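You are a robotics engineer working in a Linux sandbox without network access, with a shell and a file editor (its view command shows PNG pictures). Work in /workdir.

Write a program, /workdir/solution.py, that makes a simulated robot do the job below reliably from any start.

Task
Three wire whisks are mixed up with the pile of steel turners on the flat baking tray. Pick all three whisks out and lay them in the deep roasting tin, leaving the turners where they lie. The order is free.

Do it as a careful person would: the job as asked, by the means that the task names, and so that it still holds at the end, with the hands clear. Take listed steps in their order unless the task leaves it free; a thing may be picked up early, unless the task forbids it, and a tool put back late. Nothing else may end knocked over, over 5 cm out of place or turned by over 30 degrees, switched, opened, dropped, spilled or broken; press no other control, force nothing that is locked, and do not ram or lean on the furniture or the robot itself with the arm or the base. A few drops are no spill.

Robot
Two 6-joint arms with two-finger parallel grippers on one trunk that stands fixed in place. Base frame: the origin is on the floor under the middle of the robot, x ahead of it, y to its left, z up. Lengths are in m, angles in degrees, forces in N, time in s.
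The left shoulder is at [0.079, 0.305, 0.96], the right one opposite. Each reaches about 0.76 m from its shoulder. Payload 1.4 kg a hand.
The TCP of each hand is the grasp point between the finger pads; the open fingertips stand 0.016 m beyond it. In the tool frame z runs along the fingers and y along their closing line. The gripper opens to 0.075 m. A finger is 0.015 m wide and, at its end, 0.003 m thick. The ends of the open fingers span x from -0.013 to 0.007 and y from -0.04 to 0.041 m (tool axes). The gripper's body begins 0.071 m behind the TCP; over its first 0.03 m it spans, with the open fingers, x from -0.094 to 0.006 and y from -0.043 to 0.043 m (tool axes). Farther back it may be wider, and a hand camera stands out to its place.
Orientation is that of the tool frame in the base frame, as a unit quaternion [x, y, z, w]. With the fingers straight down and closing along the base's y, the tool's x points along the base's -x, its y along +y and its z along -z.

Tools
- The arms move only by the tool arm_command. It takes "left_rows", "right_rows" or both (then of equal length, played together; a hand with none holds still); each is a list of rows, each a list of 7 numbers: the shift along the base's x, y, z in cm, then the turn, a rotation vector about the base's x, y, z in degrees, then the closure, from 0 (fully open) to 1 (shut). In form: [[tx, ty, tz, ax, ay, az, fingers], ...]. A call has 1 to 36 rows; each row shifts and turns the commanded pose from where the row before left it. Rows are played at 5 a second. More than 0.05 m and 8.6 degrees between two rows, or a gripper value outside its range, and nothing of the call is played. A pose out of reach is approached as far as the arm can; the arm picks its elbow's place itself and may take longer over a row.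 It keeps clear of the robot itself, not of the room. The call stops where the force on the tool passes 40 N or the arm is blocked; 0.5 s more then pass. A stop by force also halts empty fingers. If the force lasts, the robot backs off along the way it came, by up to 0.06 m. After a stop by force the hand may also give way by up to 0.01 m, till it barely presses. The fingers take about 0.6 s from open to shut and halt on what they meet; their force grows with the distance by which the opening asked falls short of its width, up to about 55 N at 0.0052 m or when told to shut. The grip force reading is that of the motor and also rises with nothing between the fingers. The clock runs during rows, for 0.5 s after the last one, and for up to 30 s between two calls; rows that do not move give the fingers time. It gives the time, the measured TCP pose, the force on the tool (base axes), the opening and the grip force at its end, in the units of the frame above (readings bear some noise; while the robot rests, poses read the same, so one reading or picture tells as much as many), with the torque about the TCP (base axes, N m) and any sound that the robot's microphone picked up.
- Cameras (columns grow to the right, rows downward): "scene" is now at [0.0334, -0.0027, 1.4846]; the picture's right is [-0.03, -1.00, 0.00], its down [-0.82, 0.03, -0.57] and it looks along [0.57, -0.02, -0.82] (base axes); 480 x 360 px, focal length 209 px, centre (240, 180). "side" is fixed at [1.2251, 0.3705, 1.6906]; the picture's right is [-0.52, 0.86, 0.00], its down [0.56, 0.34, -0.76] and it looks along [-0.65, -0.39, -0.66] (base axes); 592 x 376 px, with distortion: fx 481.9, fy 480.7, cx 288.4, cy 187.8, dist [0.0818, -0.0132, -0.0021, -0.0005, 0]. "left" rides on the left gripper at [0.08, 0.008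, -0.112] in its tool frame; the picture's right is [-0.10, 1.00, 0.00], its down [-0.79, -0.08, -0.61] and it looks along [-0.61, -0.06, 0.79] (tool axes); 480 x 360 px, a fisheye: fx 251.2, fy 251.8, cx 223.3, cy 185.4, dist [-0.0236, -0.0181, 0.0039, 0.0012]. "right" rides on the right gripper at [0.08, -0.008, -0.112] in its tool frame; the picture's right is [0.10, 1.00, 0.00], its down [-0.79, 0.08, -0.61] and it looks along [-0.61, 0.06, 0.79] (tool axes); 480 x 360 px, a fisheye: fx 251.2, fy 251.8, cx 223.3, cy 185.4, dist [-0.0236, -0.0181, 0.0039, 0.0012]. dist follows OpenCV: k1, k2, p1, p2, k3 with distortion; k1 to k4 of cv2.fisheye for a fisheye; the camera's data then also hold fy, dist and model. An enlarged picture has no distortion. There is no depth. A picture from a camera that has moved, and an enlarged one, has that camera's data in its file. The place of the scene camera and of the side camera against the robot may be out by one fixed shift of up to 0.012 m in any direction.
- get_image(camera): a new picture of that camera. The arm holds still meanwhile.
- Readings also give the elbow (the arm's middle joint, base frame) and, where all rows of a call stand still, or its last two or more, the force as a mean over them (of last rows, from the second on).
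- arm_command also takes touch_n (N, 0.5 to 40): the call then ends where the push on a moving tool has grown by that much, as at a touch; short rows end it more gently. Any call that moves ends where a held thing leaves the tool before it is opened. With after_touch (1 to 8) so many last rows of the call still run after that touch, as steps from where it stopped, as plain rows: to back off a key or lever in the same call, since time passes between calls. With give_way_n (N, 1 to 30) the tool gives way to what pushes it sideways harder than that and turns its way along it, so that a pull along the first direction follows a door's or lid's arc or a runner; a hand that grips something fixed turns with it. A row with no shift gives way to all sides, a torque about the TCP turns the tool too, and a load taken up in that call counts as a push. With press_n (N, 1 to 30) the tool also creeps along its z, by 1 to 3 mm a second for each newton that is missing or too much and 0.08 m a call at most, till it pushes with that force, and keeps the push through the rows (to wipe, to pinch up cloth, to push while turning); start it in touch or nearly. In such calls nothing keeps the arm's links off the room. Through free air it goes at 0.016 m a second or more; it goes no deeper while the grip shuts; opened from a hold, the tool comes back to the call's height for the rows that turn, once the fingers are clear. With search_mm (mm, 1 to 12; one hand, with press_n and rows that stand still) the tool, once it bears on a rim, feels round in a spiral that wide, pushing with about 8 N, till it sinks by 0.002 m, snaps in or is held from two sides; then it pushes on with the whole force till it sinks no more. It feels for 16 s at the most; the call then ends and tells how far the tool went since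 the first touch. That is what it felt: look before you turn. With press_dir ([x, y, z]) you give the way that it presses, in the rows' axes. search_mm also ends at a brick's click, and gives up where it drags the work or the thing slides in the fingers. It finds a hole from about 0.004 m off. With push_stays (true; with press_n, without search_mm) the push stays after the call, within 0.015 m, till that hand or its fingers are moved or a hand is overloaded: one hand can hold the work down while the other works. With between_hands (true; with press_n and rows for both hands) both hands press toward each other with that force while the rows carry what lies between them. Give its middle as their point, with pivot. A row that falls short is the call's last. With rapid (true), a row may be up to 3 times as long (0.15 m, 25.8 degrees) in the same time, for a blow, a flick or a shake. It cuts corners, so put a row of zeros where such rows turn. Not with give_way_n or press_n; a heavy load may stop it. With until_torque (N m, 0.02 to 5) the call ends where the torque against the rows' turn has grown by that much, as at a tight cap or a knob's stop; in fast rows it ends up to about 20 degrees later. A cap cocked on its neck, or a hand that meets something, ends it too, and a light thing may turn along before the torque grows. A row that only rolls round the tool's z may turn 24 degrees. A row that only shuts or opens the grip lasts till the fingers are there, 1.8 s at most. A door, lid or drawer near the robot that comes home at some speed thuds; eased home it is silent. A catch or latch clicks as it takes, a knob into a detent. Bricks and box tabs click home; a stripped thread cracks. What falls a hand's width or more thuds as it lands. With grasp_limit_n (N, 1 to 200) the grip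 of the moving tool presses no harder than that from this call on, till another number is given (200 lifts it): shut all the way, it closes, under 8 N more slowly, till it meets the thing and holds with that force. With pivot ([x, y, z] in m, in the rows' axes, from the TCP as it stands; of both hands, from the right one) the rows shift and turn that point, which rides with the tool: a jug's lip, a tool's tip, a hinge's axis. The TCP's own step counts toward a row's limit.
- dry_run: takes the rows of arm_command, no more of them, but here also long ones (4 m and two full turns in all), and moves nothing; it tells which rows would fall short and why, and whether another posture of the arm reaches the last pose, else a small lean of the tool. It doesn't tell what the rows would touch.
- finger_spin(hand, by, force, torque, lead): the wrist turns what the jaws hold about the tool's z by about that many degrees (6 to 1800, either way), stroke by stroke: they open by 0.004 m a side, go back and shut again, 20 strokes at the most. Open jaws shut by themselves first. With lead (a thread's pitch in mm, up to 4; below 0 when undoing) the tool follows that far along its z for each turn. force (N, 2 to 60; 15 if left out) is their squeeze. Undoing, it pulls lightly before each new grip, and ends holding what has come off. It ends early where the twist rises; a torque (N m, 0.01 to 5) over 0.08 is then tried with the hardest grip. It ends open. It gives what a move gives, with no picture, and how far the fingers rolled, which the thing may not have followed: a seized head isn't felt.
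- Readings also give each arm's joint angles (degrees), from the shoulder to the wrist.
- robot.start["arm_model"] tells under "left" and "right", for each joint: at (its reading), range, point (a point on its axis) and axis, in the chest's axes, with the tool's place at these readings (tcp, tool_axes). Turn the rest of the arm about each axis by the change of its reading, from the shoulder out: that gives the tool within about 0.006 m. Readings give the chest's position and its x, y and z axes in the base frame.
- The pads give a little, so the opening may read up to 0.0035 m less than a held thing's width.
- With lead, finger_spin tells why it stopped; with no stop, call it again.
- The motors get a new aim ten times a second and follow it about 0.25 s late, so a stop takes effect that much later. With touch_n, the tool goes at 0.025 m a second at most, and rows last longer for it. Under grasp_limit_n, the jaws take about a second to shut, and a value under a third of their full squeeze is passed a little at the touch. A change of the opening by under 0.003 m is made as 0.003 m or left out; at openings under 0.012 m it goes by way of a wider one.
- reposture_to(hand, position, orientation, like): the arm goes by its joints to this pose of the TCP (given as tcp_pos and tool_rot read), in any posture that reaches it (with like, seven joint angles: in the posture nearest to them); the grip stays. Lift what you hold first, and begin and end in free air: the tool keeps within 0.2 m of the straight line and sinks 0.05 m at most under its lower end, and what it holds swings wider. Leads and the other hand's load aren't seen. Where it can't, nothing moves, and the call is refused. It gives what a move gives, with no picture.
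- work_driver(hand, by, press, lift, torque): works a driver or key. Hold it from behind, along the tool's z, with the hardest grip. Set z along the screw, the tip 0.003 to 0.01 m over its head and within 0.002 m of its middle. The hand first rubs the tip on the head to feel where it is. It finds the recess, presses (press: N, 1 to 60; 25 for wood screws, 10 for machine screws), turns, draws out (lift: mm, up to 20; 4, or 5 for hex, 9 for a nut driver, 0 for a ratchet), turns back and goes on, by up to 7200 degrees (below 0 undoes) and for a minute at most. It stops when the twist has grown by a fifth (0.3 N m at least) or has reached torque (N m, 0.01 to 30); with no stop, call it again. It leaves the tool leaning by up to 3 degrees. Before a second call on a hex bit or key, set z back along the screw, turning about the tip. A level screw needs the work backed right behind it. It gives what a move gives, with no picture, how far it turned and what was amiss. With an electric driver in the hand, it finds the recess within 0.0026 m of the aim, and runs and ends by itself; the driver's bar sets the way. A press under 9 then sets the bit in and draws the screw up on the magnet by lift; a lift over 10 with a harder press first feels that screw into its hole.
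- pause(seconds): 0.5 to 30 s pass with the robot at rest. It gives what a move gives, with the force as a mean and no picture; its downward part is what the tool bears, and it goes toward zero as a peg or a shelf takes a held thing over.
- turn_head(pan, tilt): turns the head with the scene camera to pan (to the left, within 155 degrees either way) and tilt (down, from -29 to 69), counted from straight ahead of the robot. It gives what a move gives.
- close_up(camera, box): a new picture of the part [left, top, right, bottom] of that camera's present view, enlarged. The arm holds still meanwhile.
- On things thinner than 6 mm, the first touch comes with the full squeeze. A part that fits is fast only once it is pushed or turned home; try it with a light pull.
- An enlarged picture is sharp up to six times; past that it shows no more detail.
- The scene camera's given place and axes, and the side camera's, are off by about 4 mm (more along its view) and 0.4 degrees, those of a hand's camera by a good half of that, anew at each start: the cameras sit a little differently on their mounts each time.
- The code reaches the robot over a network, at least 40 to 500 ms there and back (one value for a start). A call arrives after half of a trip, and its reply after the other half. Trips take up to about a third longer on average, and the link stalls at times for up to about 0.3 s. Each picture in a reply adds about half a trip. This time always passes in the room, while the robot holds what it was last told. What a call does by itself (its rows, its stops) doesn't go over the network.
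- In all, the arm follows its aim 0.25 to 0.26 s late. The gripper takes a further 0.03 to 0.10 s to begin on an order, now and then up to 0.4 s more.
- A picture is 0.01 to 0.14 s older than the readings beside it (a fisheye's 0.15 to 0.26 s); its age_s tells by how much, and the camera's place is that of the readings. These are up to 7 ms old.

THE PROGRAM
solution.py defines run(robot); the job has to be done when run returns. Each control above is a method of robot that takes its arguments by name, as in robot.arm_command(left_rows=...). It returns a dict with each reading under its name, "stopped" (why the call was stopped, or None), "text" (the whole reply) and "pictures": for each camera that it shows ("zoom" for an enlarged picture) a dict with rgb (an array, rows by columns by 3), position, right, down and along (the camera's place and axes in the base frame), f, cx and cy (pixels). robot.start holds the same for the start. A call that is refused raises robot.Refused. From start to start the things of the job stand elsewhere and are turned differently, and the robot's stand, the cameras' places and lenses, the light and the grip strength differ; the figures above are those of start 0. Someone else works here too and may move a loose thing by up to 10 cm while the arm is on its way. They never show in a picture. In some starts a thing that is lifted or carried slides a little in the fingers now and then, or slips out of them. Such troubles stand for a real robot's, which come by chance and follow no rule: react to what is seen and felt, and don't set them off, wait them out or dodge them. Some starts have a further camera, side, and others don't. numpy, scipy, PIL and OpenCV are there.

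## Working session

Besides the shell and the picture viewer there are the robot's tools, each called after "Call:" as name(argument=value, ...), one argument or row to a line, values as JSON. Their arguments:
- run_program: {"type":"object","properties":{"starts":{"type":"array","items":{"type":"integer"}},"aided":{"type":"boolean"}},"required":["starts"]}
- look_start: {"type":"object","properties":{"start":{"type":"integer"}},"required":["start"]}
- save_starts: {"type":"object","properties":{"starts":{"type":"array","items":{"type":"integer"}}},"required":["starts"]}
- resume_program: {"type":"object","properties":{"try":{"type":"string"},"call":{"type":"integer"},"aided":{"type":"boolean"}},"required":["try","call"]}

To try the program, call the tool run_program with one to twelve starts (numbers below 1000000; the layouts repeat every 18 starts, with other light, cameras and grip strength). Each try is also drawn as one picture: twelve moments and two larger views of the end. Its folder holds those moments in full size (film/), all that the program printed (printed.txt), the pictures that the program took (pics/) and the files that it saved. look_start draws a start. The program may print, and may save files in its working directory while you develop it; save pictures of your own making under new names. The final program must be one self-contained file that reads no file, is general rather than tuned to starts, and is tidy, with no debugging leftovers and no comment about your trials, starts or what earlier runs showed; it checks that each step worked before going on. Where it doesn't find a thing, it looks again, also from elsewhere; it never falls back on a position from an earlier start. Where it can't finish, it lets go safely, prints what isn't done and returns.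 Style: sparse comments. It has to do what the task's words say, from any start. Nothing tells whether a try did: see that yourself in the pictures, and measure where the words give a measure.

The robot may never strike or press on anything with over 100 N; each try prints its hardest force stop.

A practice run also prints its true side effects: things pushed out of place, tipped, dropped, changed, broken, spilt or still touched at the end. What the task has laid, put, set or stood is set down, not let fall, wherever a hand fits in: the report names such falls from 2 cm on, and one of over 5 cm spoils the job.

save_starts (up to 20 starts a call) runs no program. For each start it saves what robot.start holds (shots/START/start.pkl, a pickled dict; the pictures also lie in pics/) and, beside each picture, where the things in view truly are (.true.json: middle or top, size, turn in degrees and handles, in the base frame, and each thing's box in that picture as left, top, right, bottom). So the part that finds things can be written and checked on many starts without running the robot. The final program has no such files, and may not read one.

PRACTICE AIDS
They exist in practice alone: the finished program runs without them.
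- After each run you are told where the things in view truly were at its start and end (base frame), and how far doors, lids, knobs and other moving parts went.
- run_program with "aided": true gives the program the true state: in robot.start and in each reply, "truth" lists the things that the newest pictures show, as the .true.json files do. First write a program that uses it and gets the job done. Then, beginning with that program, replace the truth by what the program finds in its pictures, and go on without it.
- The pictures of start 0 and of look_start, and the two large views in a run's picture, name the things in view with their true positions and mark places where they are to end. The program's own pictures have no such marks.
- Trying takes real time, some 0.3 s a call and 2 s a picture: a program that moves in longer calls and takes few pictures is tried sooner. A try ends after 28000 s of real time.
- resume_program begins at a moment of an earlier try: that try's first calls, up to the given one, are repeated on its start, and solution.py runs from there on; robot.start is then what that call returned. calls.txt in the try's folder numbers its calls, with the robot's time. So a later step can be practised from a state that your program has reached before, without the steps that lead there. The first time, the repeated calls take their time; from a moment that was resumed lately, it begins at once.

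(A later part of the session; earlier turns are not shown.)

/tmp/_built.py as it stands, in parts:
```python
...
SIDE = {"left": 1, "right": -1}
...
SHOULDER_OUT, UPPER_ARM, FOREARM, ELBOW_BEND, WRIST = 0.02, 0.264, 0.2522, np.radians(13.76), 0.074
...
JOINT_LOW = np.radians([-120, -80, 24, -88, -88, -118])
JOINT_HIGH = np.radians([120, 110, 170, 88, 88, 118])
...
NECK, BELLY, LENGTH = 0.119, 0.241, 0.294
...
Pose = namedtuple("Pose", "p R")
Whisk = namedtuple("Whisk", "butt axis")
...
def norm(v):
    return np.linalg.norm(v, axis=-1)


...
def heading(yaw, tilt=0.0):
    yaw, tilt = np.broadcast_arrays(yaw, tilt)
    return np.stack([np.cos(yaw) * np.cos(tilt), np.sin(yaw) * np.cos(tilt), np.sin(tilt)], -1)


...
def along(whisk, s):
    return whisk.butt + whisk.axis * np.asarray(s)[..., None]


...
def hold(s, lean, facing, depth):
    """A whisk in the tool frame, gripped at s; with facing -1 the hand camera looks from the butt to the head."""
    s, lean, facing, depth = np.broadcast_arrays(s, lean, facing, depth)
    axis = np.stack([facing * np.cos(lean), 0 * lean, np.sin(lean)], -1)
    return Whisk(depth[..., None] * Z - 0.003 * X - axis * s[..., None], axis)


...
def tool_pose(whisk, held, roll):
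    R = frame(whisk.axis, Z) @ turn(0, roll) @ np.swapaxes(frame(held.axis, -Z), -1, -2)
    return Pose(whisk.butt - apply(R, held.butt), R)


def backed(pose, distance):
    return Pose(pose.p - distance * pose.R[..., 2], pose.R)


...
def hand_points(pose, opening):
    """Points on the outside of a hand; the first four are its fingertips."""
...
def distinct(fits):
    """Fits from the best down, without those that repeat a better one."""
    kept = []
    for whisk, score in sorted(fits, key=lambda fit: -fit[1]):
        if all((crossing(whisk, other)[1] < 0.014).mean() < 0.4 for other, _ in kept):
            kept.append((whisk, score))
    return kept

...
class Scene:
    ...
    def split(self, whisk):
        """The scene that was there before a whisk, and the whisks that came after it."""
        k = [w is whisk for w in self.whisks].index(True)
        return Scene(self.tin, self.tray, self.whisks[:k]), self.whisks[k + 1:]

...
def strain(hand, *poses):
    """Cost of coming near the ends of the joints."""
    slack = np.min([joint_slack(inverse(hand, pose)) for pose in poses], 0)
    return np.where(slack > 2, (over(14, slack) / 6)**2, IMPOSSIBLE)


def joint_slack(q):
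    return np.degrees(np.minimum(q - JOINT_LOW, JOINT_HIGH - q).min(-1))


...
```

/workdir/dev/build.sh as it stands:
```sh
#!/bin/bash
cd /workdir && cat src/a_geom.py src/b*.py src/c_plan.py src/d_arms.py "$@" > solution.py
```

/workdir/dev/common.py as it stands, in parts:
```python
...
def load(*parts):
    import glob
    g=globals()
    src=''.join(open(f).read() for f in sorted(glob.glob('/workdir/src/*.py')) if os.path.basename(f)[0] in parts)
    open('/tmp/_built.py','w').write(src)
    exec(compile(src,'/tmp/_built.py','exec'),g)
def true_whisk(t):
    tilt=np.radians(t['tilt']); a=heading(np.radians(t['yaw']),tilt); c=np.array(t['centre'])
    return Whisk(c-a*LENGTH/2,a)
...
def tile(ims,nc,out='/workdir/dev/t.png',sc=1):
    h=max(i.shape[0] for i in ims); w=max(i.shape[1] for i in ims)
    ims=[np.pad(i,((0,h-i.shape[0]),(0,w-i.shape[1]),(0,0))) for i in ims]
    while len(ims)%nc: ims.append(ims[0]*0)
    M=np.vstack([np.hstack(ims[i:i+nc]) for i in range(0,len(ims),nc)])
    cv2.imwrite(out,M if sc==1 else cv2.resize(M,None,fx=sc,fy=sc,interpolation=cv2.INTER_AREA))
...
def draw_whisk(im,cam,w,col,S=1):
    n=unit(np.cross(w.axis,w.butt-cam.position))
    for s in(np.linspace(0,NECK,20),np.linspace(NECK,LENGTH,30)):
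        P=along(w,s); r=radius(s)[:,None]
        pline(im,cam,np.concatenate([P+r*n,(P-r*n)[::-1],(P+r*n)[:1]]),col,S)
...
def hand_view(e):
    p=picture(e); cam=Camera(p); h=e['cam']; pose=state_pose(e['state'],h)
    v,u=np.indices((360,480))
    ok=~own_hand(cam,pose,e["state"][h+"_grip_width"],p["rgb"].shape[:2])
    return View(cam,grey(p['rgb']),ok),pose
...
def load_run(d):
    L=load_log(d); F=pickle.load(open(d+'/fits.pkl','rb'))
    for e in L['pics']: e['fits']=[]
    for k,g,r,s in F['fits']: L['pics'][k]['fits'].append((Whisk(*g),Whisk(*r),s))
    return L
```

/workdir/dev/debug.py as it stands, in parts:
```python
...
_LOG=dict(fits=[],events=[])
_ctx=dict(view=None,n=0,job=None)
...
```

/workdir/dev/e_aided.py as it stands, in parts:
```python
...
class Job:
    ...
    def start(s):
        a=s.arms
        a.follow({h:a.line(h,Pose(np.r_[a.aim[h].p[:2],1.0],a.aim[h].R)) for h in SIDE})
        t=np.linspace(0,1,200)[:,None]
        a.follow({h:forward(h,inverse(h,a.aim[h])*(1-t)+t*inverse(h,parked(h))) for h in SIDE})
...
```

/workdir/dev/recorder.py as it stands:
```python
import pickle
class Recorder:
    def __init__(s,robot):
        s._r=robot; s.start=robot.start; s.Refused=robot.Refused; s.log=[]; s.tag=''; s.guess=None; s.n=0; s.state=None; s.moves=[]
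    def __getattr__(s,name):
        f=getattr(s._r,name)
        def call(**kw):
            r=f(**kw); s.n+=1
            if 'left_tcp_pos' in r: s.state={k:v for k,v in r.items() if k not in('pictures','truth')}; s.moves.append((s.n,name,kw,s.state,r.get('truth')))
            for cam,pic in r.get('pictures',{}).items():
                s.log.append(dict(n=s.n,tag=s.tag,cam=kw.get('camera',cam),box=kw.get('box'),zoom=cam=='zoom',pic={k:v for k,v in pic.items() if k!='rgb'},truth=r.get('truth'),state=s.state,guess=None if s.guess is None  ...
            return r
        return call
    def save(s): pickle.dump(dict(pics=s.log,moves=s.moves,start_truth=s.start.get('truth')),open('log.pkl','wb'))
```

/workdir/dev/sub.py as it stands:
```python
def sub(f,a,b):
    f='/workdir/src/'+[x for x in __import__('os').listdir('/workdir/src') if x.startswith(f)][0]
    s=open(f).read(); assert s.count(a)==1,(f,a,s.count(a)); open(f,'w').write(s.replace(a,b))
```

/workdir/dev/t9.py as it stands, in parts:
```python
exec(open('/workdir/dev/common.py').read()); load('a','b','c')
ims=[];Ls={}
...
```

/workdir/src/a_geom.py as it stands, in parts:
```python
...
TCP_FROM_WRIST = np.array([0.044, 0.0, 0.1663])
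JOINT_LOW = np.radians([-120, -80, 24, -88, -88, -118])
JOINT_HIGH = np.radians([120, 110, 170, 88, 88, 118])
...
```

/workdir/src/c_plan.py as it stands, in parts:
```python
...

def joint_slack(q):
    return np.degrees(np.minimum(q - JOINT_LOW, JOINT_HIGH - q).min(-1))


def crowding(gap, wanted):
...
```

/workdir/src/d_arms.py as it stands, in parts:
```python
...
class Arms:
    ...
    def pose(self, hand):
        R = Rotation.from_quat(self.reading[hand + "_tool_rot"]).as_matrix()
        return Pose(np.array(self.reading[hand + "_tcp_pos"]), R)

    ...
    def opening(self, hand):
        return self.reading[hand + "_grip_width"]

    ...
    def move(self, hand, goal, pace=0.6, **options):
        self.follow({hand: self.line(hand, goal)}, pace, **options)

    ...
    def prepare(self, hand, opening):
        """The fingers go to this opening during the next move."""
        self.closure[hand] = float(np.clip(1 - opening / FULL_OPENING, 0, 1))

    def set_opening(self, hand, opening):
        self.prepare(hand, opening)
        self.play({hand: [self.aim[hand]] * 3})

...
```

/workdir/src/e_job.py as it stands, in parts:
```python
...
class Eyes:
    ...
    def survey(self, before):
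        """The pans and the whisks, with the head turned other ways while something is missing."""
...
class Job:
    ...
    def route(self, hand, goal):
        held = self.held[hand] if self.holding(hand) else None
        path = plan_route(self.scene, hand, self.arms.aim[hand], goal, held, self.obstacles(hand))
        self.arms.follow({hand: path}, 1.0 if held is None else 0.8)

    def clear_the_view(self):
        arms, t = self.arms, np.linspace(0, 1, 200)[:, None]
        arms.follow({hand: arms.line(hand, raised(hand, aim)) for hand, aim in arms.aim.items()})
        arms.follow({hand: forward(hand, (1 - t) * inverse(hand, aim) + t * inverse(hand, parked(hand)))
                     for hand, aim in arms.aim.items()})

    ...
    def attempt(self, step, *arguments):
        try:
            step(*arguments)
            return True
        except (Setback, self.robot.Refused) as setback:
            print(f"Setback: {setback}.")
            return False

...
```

```bash
cd /workdir && cat > dev/t10.py <<'E'
exec(open('/workdir/dev/common.py').read()); load('a','b','c')
tag=sys.argv[1]; ims=[]
for a in sys.argv[2:]:
    d,ks=a.split(':'); L=load_run('runs/'+d); E=[e for e in L['pics'] if e['tag']==tag and e['cam'] in SIDE and e['zoom']]
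    for k in map(int,ks.split(',')):
        e=E[k]; v,pose=hand_view(e); im=(255*(cv2.imread(e['file'])/255)**.75).astype(np.uint8)
        f,s=distinct([(r,s) for g,r,s in e['fits']])[0]
        W=[t for t in e['truth'] if t['name']=='whisk']; t=min(W,key=lambda t:norm(np.array(t['centre'])-along(f,.146)))
        w=true_whisk(dict(t,tilt=5,yaw=t['yaw']+0.5)); draw_whisk(im,v.camera,w,(0,255,255)); draw_whisk(im,v.camera,f,(0,255,0))
        cv2.putText(im,'%s %d'%(d,e['n']),(5,470),0,.5,(0,255,255),1); ims.append(im)
tile(ims,4)
E
python3 dev/t10.py centre_on 012_start45:0,1,2,3 012_start19:0,1,2 012_start25:0,1 012_start41:0,1,3
```

```text
(no output)
```

View /workdir/dev/t.png

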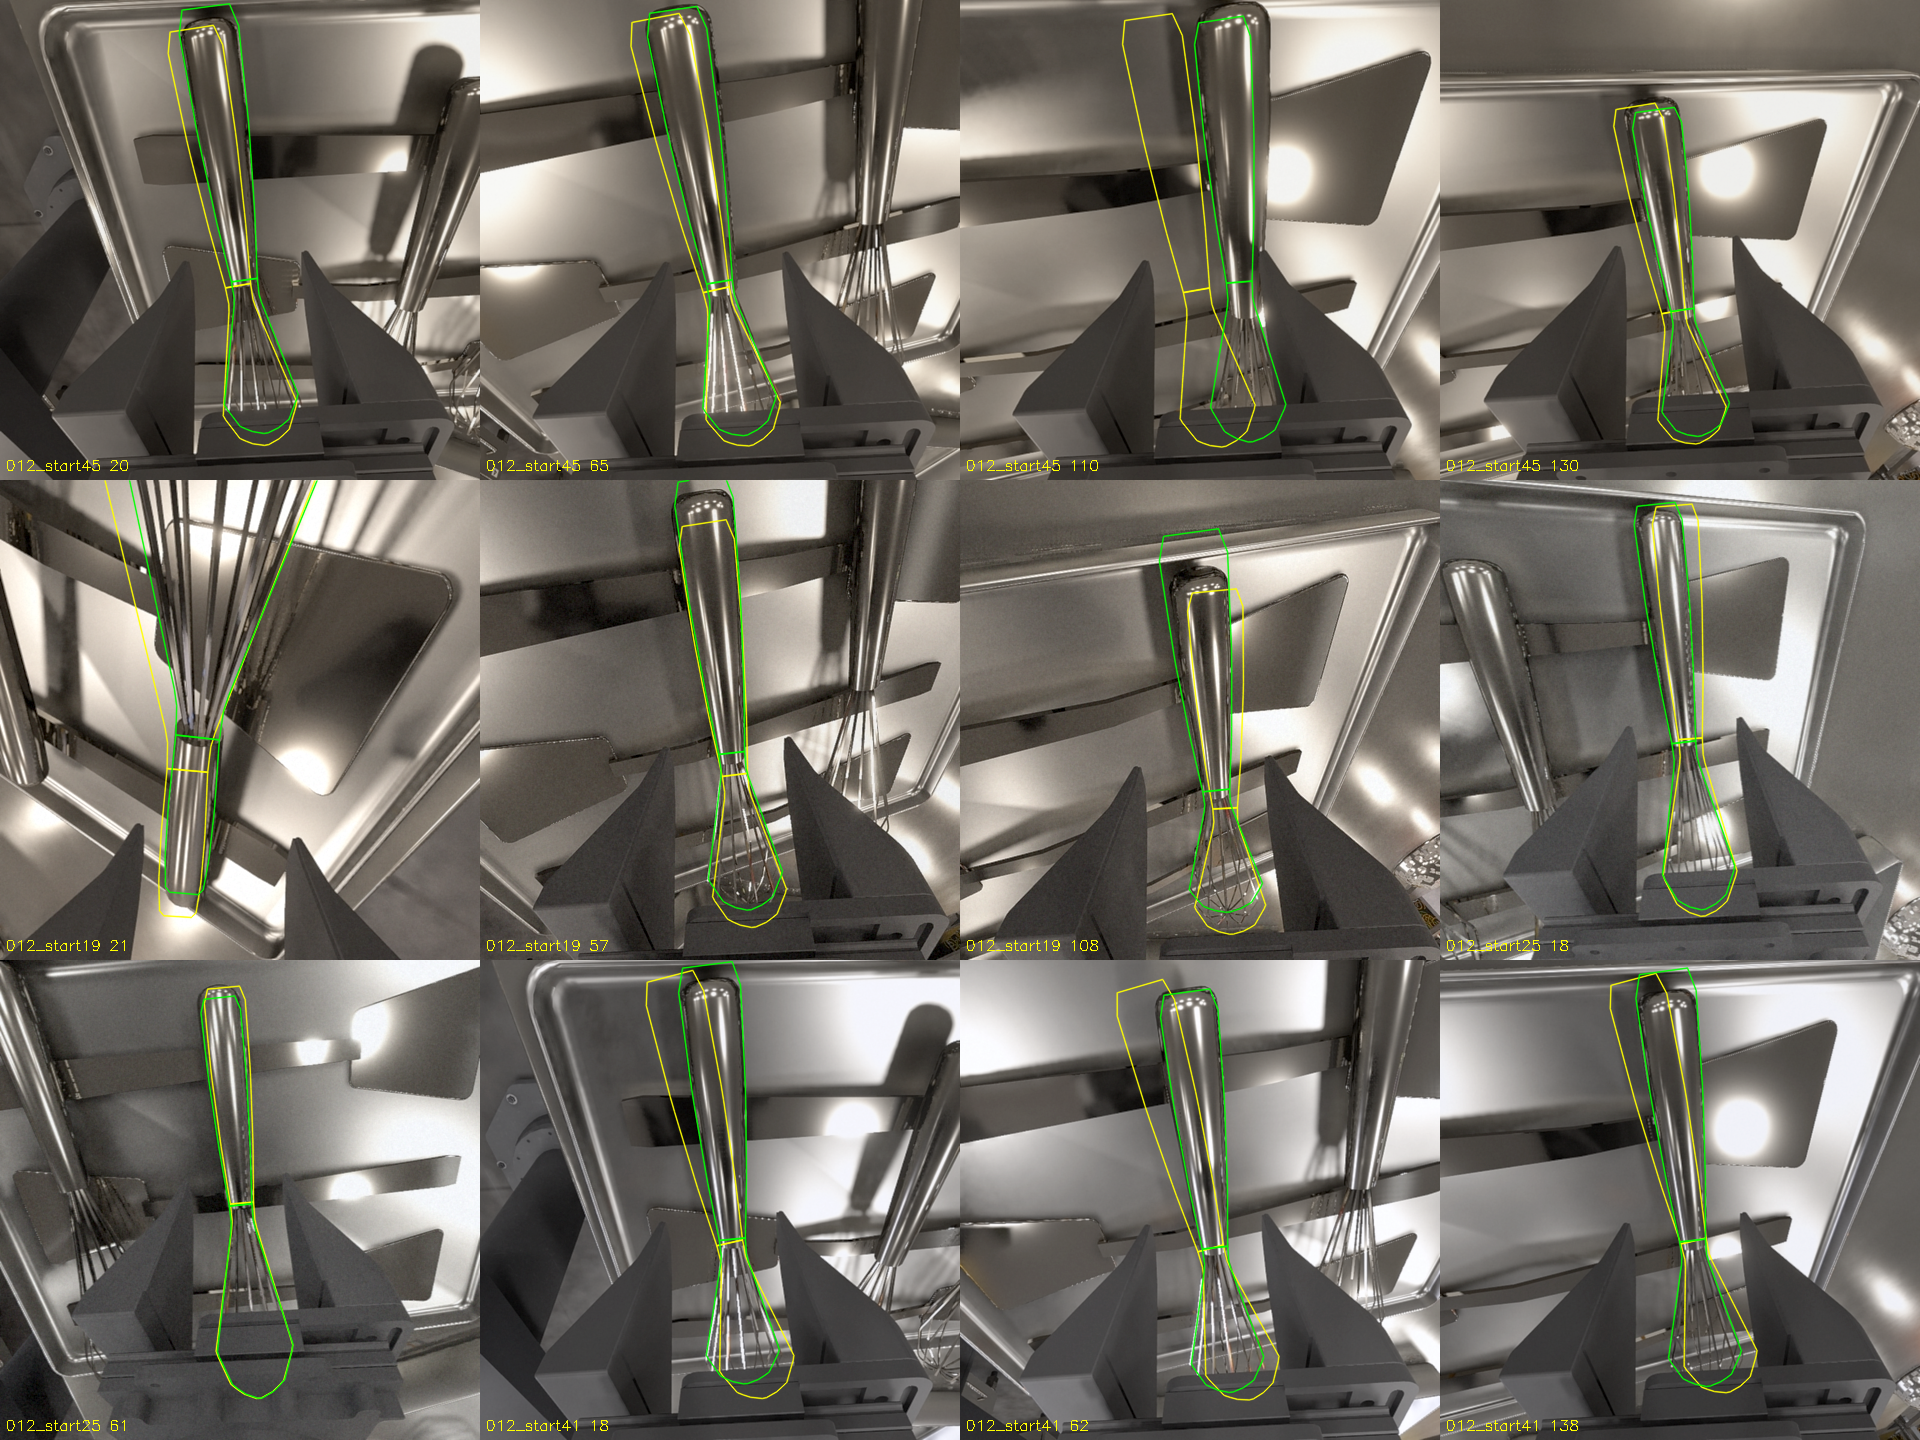

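```bash
cd /workdir && python3 - <<'E'
exec(open('/workdir/dev/sub.py').read())
sub('c','''def joint_slack(q):
    return np.degrees(np.minimum(q - JOINT_LOW, JOINT_HIGH - q).min(-1))''','''def joint_slack(q):
    """Degrees left to the nearest end of a joint; near full stretch, 1.5 mm of reach count as a degree."""
    reach = (UPPER_ARM + FOREARM) * (np.cos((JOINT_LOW[2] - ELBOW_BEND) / 2) - np.cos((q[..., 2] - ELBOW_BEND) / 2))
    return np.minimum(np.degrees(np.minimum(q - JOINT_LOW, JOINT_HIGH - q).min(-1)), reach / 0.0015)''')
sub('a','[-120, -80, 24,','[-120, -80, 26,')
E
cat > dev/e_grips.py <<'E'
def run(robot):
    rec=Recorder(robot); _ctx['job']=j=Job(rec); A=j.arms; rng=np.random.default_rng(int(abs(robot.start['left_tcp_pos'][0])*1e4)); G=[]
    def look(h,held):
        rec.tag='held'; rec.guess=held; rec.close_up(camera=h,box=[75,0,375,335]); rec.guess=None
    try:
        j.clear_the_view(); j.scene=j.eyes.survey([])
        for k in range(9):
            rec.tag='x'; T=rec.get_image(camera='scene')['truth']; W=[t for t in T if t['name']=='whisk']
            t=W[rng.integers(len(W))]; a=heading(np.radians(t['yaw']),np.radians(5)); w=Whisk(np.array(t['centre'])-a*LENGTH/2,a)
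            if w.axis[1]>0: continue
            for _ in range(200):
                h=rng.choice(['left','left','right']); s=rng.choice([.028,.04,.06,.08,.093,.1,.11]); lean=np.radians(rng.choice([-25,-15,0,15,25,35,45])); facing=rng.choice([-1,-1,-1,1]); roll=np.radians(rng.choice([0,10,20,30,-10]))
                held=hold(s,lean,facing,0.002); pose=tool_pose(w,held,roll)
                if strain(h,pose,backed(pose,.08))<2 and hand_points(pose,.05)[:,2].min()>0.869: break
            else: continue
            try:
                A.prepare(h,.05); j.route(h,backed(pose,.08)); A.move(h,backed(pose,.03)); A.reach(h,pose,2); A.set_opening(h,0)
                if A.opening(h)>.01:
                    look(h,held); A.move(h,Pose(pose.p+.04*Z,pose.R)); look(h,held); A.reach(h,Pose(pose.p+.002*Z,pose.R),1)
            except Setback as e: print(e)
            j.attempt(j.withdraw,h)
    finally:
        rec.save(); pickle.dump(_LOG,open('fits.pkl','wb')); open('events.txt','w').write('\n'.join(_LOG['events'])+'\n')
E
dev/build.sh src/e_job.py dev/recorder.py dev/debug.py dev/e_grips.py; python3 -c "import solution"; python3 dev/t6.py
```

```text
0 l0.0 s0.09 f-1 z0.889 pb1 dir7 ho2 H s0.039 f-1 | l0.2 s0.09 f-1 z0.889 pb1 dir1000 ho2 H s0.039 f-1 | l0.5 s0.09 f-1 z0.891 pb1 dir1000 ho2 H s0.039 f-1
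1 r4.9 s0.10 f1 z0.895 pb4 dir0 ho1004 | l0.3 s0.09 f-1 z0.891 pb1 dir1000 ho2 H s0.039 f-1 | l1.3 s0.09 f-1 z0.895 pb0 dir1000 ho2 H s0.039 f-1
2 l0.0 s0.09 f-1 z0.889 pb1 dir5 ho3 | l0.2 s0.09 f-1 z0.889 pb1 dir13 ho4 H s0.039 f-1 | l0.3 s0.09 f-1 z0.891 pb1 dir1000 ho5 H s0.039 f-1
3 l1.3 s0.09 f-1 z0.895 pb3 dir5 ho2 | r4.8 s0.10 f1 z0.895 pb4 dir2 ho11 | l0.4 s0.09 f-1 z0.891 pb1 dir1000 ho2 H s0.039 f-1
4 l0.0 s0.09 f-1 z0.889 pb1 dir1000 ho2 H s0.039 f-1 | l0.2 s0.09 f-1 z0.889 pb1 dir1000 ho3 H s0.039 f-1 | l0.6 s0.09 f-1 z0.892 pb1 dir1000 ho4 H s0.027 f-1
5 l0.0 s0.09 f-1 z0.889 pb1 dir14 ho2 H s0.039 f-1 | l0.2 s0.09 f-1 z0.889 pb1 dir14 ho2 H s0.039 f-1 | l0.6 s0.09 f-1 z0.893 pb0 dir8 ho2 H s0.039 f-1
7 l0.9 s0.09 f-1 z0.893 pb3 dir1000 ho4 H s0.027 f-1 | l1.7 s0.09 f-1 z0.890 pb2 dir1000 ho7 H s0.027 f-1 | l2.2 s0.09 f-1 z0.890 pb2 dir1000 ho11 H s0.027 f-1
8 l0.0 s0.09 f-1 z0.889 pb1 dir1000 ho2 H s0.039 f-1 | l0.2 s0.09 f-1 z0.889 pb1 dir1000 ho3 H s0.039 f-1 | l0.5 s0.09 f-1 z0.891 pb1 dir1000 ho4 H s0.039 f-1
9 l0.1 s0.09 f-1 z0.889 pb1 dir1000 ho3 H s0.039 f-1 | l0.3 s0.09 f-1 z0.891 pb1 dir1000 ho4 H s0.039 f-1 | l0.9 s0.09 f-1 z0.894 pb0 dir1000 ho6 H s0.039 f-1
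10 l0.9 s0.09 f-1 z0.893 pb2 dir1 ho2 | l1.0 s0.09 f-1 z0.890 pb2 dir2 ho3 | l1.3 s0.09 f-1 z0.890 pb1 dir6 ho5
11 r4.8 s0.10 f1 z0.895 pb4 dir0 ho7 | l0.3 s0.09 f-1 z0.891 pb1 dir1000 ho4 H s0.039 f-1 | l0.9 s0.09 f-1 z0.893 pb0 dir1000 ho5 H s0.039 f-1
12 l0.0 s0.09 f-1 z0.889 pb1 dir1000 ho2 H s0.039 f-1 | l0.3 s0.09 f-1 z0.891 pb1 dir1000 ho2 H s0.039 f-1 | l0.9 s0.09 f-1 z0.893 pb0 dir1000 ho2 H s0.039 f-1
13 l0.9 s0.09 f-1 z0.893 pb2 dir5 ho2 | l0.0 s0.09 f-1 z0.889 pb1 dir1000 ho2 H s0.039 f-1 | l0.3 s0.09 f-1 z0.891 pb1 dir1000 ho2 H s0.039 f-1
14 l0.0 s0.09 f-1 z0.889 pb1 dir3 ho2 | l0.6 s0.09 f-1 z0.893 pb0 dir5 ho2 | l0.2 s0.09 f-1 z0.889 pb1 dir1000 ho4 H s0.039 f-1
15 l0.1 s0.09 f-1 z0.889 pb1 dir1000 ho3 H s0.039 f-1 | l0.3 s0.09 f-1 z0.891 pb1 dir1000 ho3 H s0.039 f-1 | l0.9 s0.09 f-1 z0.894 pb0 dir1000 ho5 H s0.039 f-1
16 l0.0 s0.09 f-1 z0.889 pb1 dir9 ho2 H s0.039 f-1 | r6.6 s0.10 f1 z0.894 pb2 dir0 ho7 | l0.6 s0.09 f-1 z0.893 pb1 dir6 ho2 H s0.039 f-1
17 l0.0 s0.09 f-1 z0.889 pb1 dir4 ho2 | l0.2 s0.09 f-1 z0.889 pb1 dir10 ho2 H s0.039 f-1 | l0.6 s0.09 f-1 z0.893 pb0 dir8 ho2 H s0.039 f-1
```

Call:
run_program(
  starts=[19,21,41,49,52,53],
  aided=true,
)

```text
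start 19: the program ran to its end; ended at 121 s after 67 calls; force stops 0; side effects: none; picture: runs/013_start19/film.png
truly, at the start (base frame, m): whisk middle [0.641, 0.101, 0.895], turned -87.0 degrees; sheet top [0.542, -0.331, 0.864], turned -45.0 degrees; whisk middle [0.549, 0.093, 0.9], turned -90.0 degrees; whisk middle [0.444, 0.102, 0.896], turned -86.0 degrees; roasting tin middle [0.542, -0.331, 0.885], turned -45.0 degrees; turner middle [0.555, 0.192, 0.87], turned 0.0 degrees; turner middle [0.555, 0.102, 0.87], turned -180.0 degrees; baking tray middle [0.565, 0.103, 0.87], turned 0.0 degrees; turner middle [0.555, 0.012, 0.87], turned 0.0 degrees
truly, at the end (base frame, m): whisk middle [0.641, 0.101, 0.895], turned -87.0 degrees; sheet top [0.542, -0.331, 0.864], turned -45.0 degrees; whisk middle [0.547, 0.079, 0.9], turned -91.0 degrees; whisk middle [0.447, 0.104, 0.896], turned -84.0 degrees

start 21: the program ran to its end; ended at 139 s after 66 calls; force stops 0; side effects: none; picture: runs/013_start21/film.png
truly, at the start (base frame, m): whisk middle [0.64, 0.098, 0.895], turned -87.0 degrees; sheet top [0.539, -0.267, 0.864], turned -168.0 degrees; whisk middle [0.55, 0.09, 0.9], turned -90.0 degrees; whisk middle [0.444, 0.099, 0.896], turned -86.0 degrees; roasting tin middle [0.539, -0.267, 0.885], turned -168.0 degrees; turner middle [0.555, 0.189, 0.87], turned 0.0 degrees; turner middle [0.555, 0.099, 0.87], turned -180.0 degrees; baking tray middle [0.565, 0.1, 0.87], turned 0.0 degrees; turner middle [0.555, 0.009, 0.87], turned 0.0 degrees
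truly, at the end (base frame, m): whisk middle [0.641, 0.098, 0.895], turned -87.0 degrees; sheet top [0.539, -0.267, 0.864], turned -168.0 degrees; whisk middle [0.543, 0.076, 0.9], turned -87.0 degrees; whisk middle [0.432, 0.086, 0.895], turned -90.0 degrees

start 41: the program ran to its end; ended at 215 s after 110 calls; force stops 0; side effects: none; picture: runs/013_start41/film.png
truly, at the start (base frame, m): whisk middle [0.591, 0.305, 0.895], turned -87.0 degrees; sheet top [0.553, -0.125, 0.864], turned 166.0 degrees; whisk middle [0.499, 0.297, 0.9], turned -90.0 degrees; whisk middle [0.394, 0.306, 0.896], turned -86.0 degrees; turner middle [0.505, 0.306, 0.87], turned -180.0 degrees; baking tray middle [0.515, 0.307, 0.87], turned 0.0 degrees; turner middle [0.505, 0.396, 0.87], turned 0.0 degrees; turner middle [0.505, 0.216, 0.87], turned 0.0 degrees; roasting tin middle [0.553, -0.125, 0.885], turned 166.0 degrees
truly, at the end (base frame, m): whisk middle [0.602, 0.309, 0.894], turned -80.0 degrees; sheet top [0.553, -0.125, 0.864], turned 166.0 degrees; whisk middle [0.51, 0.281, 0.901], turned -73.0 degrees; whisk middle [0.415, 0.313, 0.897], turned -71.0 degrees
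stopped in row 1 (left hand): the held thing left the tool; the commanded pose is now the measured one

start 49: the program ran to its end; ended at 254 s after 113 calls; force stops 0; side effects: none; picture: runs/013_start49/film.png
truly, at the start (base frame, m): whisk middle [0.59, 0.091, 0.895], turned -87.0 degrees; sheet top [0.551, -0.237, 0.864], turned -180.0 degrees; whisk middle [0.5, 0.083, 0.9], turned -90.0 degrees; whisk middle [0.394, 0.092, 0.896], turned -86.0 degrees; roasting tin middle [0.551, -0.237, 0.885], turned -180.0 degrees; turner middle [0.505, 0.182, 0.87], turned 0.0 degrees; turner middle [0.505, 0.092, 0.87], turned -180.0 degrees; baking tray middle [0.515, 0.093, 0.87], turned 0.0 degrees; turner middle [0.505, 0.002, 0.87], turned 0.0 degrees
truly, at the end (base frame, m): whisk middle [0.593, 0.094, 0.895], turned -91.0 degrees; sheet top [0.551, -0.237, 0.864], turned -180.0 degrees; whisk middle [0.485, 0.069, 0.899], turned -98.0 degrees; whisk middle [0.374, 0.094, 0.891], turned -89.0 degrees

start 52: the program ran to its end; ended at 237 s after 122 calls; force stops 0; side effects: none; picture: runs/013_start52/film.png
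truly, at the start (base frame, m): whisk middle [0.591, 0.107, 0.895], turned -87.0 degrees; sheet top [0.559, -0.219, 0.864], turned 1.0 degrees; whisk middle [0.499, 0.099, 0.9], turned -90.0 degrees; whisk middle [0.394, 0.108, 0.896], turned -86.0 degrees; roasting tin middle [0.559, -0.219, 0.885], turned 1.0 degrees; turner middle [0.505, 0.198, 0.87], turned 0.0 degrees; turner middle [0.505, 0.108, 0.87], turned -180.0 degrees; baking tray middle [0.515, 0.109, 0.87], turned 0.0 degrees; turner middle [0.505, 0.018, 0.87], turned 0.0 degrees
truly, at the end (base frame, m): whisk middle [0.59, 0.106, 0.895], turned -86.0 degrees; sheet top [0.559, -0.219, 0.864], turned 1.0 degrees; whisk middle [0.483, 0.086, 0.899], turned -91.0 degrees; whisk middle [0.38, 0.095, 0.895], turned -86.0 degrees
stopped in row 1 (left hand): the held thing left the tool; the commanded pose is now the measured one

start 53: the program ran to its end; ended at 222 s after 107 calls; force stops 0; side effects: none; picture: runs/013_start53/film.png
truly, at the start (base frame, m): whisk middle [0.591, 0.158, 0.895], turned -87.0 degrees; sheet top [0.5, -0.233, 0.864], turned 2.0 degrees; whisk middle [0.499, 0.15, 0.9], turned -90.0 degrees; whisk middle [0.394, 0.159, 0.896], turned -85.0 degrees; roasting tin middle [0.5, -0.233, 0.885], turned 2.0 degrees; turner middle [0.505, 0.249, 0.87], turned 0.0 degrees; turner middle [0.505, 0.159, 0.87], turned -180.0 degrees; baking tray middle [0.515, 0.16, 0.87], turned 0.0 degrees; turner middle [0.505, 0.069, 0.87], turned 0.0 degrees
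truly, at the end (base frame, m): whisk middle [0.593, 0.156, 0.895], turned -87.0 degrees; sheet top [0.5, -0.233, 0.864], turned 2.0 degrees; whisk middle [0.491, 0.137, 0.899], turned -90.0 degrees; whisk middle [0.384, 0.145, 0.895], turned -87.0 degrees
stopped in row 3 (left hand): the held thing left the tool; the commanded pose is now the measured one
```

```bash
cd /workdir && ls && ls dev src runs && wc -l src/*.py && cat dev/build.sh
```

```text
dev
pics
runs
shots
solution.py
src
start0
dev:
build.sh
common.py
debug.py
e_aided.py
e_cal.py
e_data.py
e_grips.py
kin0.py
lib0.py
m1.png
m2.png
meas.py
mont.py
ov1.py
reach.py
recorder.py
solution_008.py
sub.py
summ.py
t.png
t1.py
t10.py
t2.py
t3.py
t4.py
t5.py
t6.py
t7.py
t8.py
t9.py
tile.py
tplan.py

runs:
002_start0
003_start0
004_start1
005_start1
006_start0
006_start10
006_start11
006_start14
006_start17
006_start2
006_start3
006_start4
006_start5
006_start7
006_start8
006_start9
007_start0
007_start1
007_start3
007_start4
008_start0
008_start13
008_start4
008_start7
009_start0
010_start18
010_start19
010_start20
010_start21
010_start22
010_start23
010_start26
010_start27
010_start28
010_start29
010_start30
010_start32
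011_start19
012_start19
012_start21
012_start25
012_start31
012_start32
012_start33
012_start34
012_start35
012_start40
012_start41
012_start45
012_start47
013_start19
013_start21
013_start41
013_start49
013_start52
013_start53

src:
a_geom.py
b1_view.py
b2_find.py
b3_whisk.py
c_plan.py
d_arms.py
e_job.py
  220 src/a_geom.py
   86 src/b1_view.py
  120 src/b2_find.py
   87 src/b3_whisk.py
  224 src/c_plan.py
  102 src/d_arms.py
  318 src/e_job.py
 1157 total
#!/bin/bash
cd /workdir && cat src/a_geom.py src/b*.py src/c_plan.py src/d_arms.py "$@" > solution.py
```

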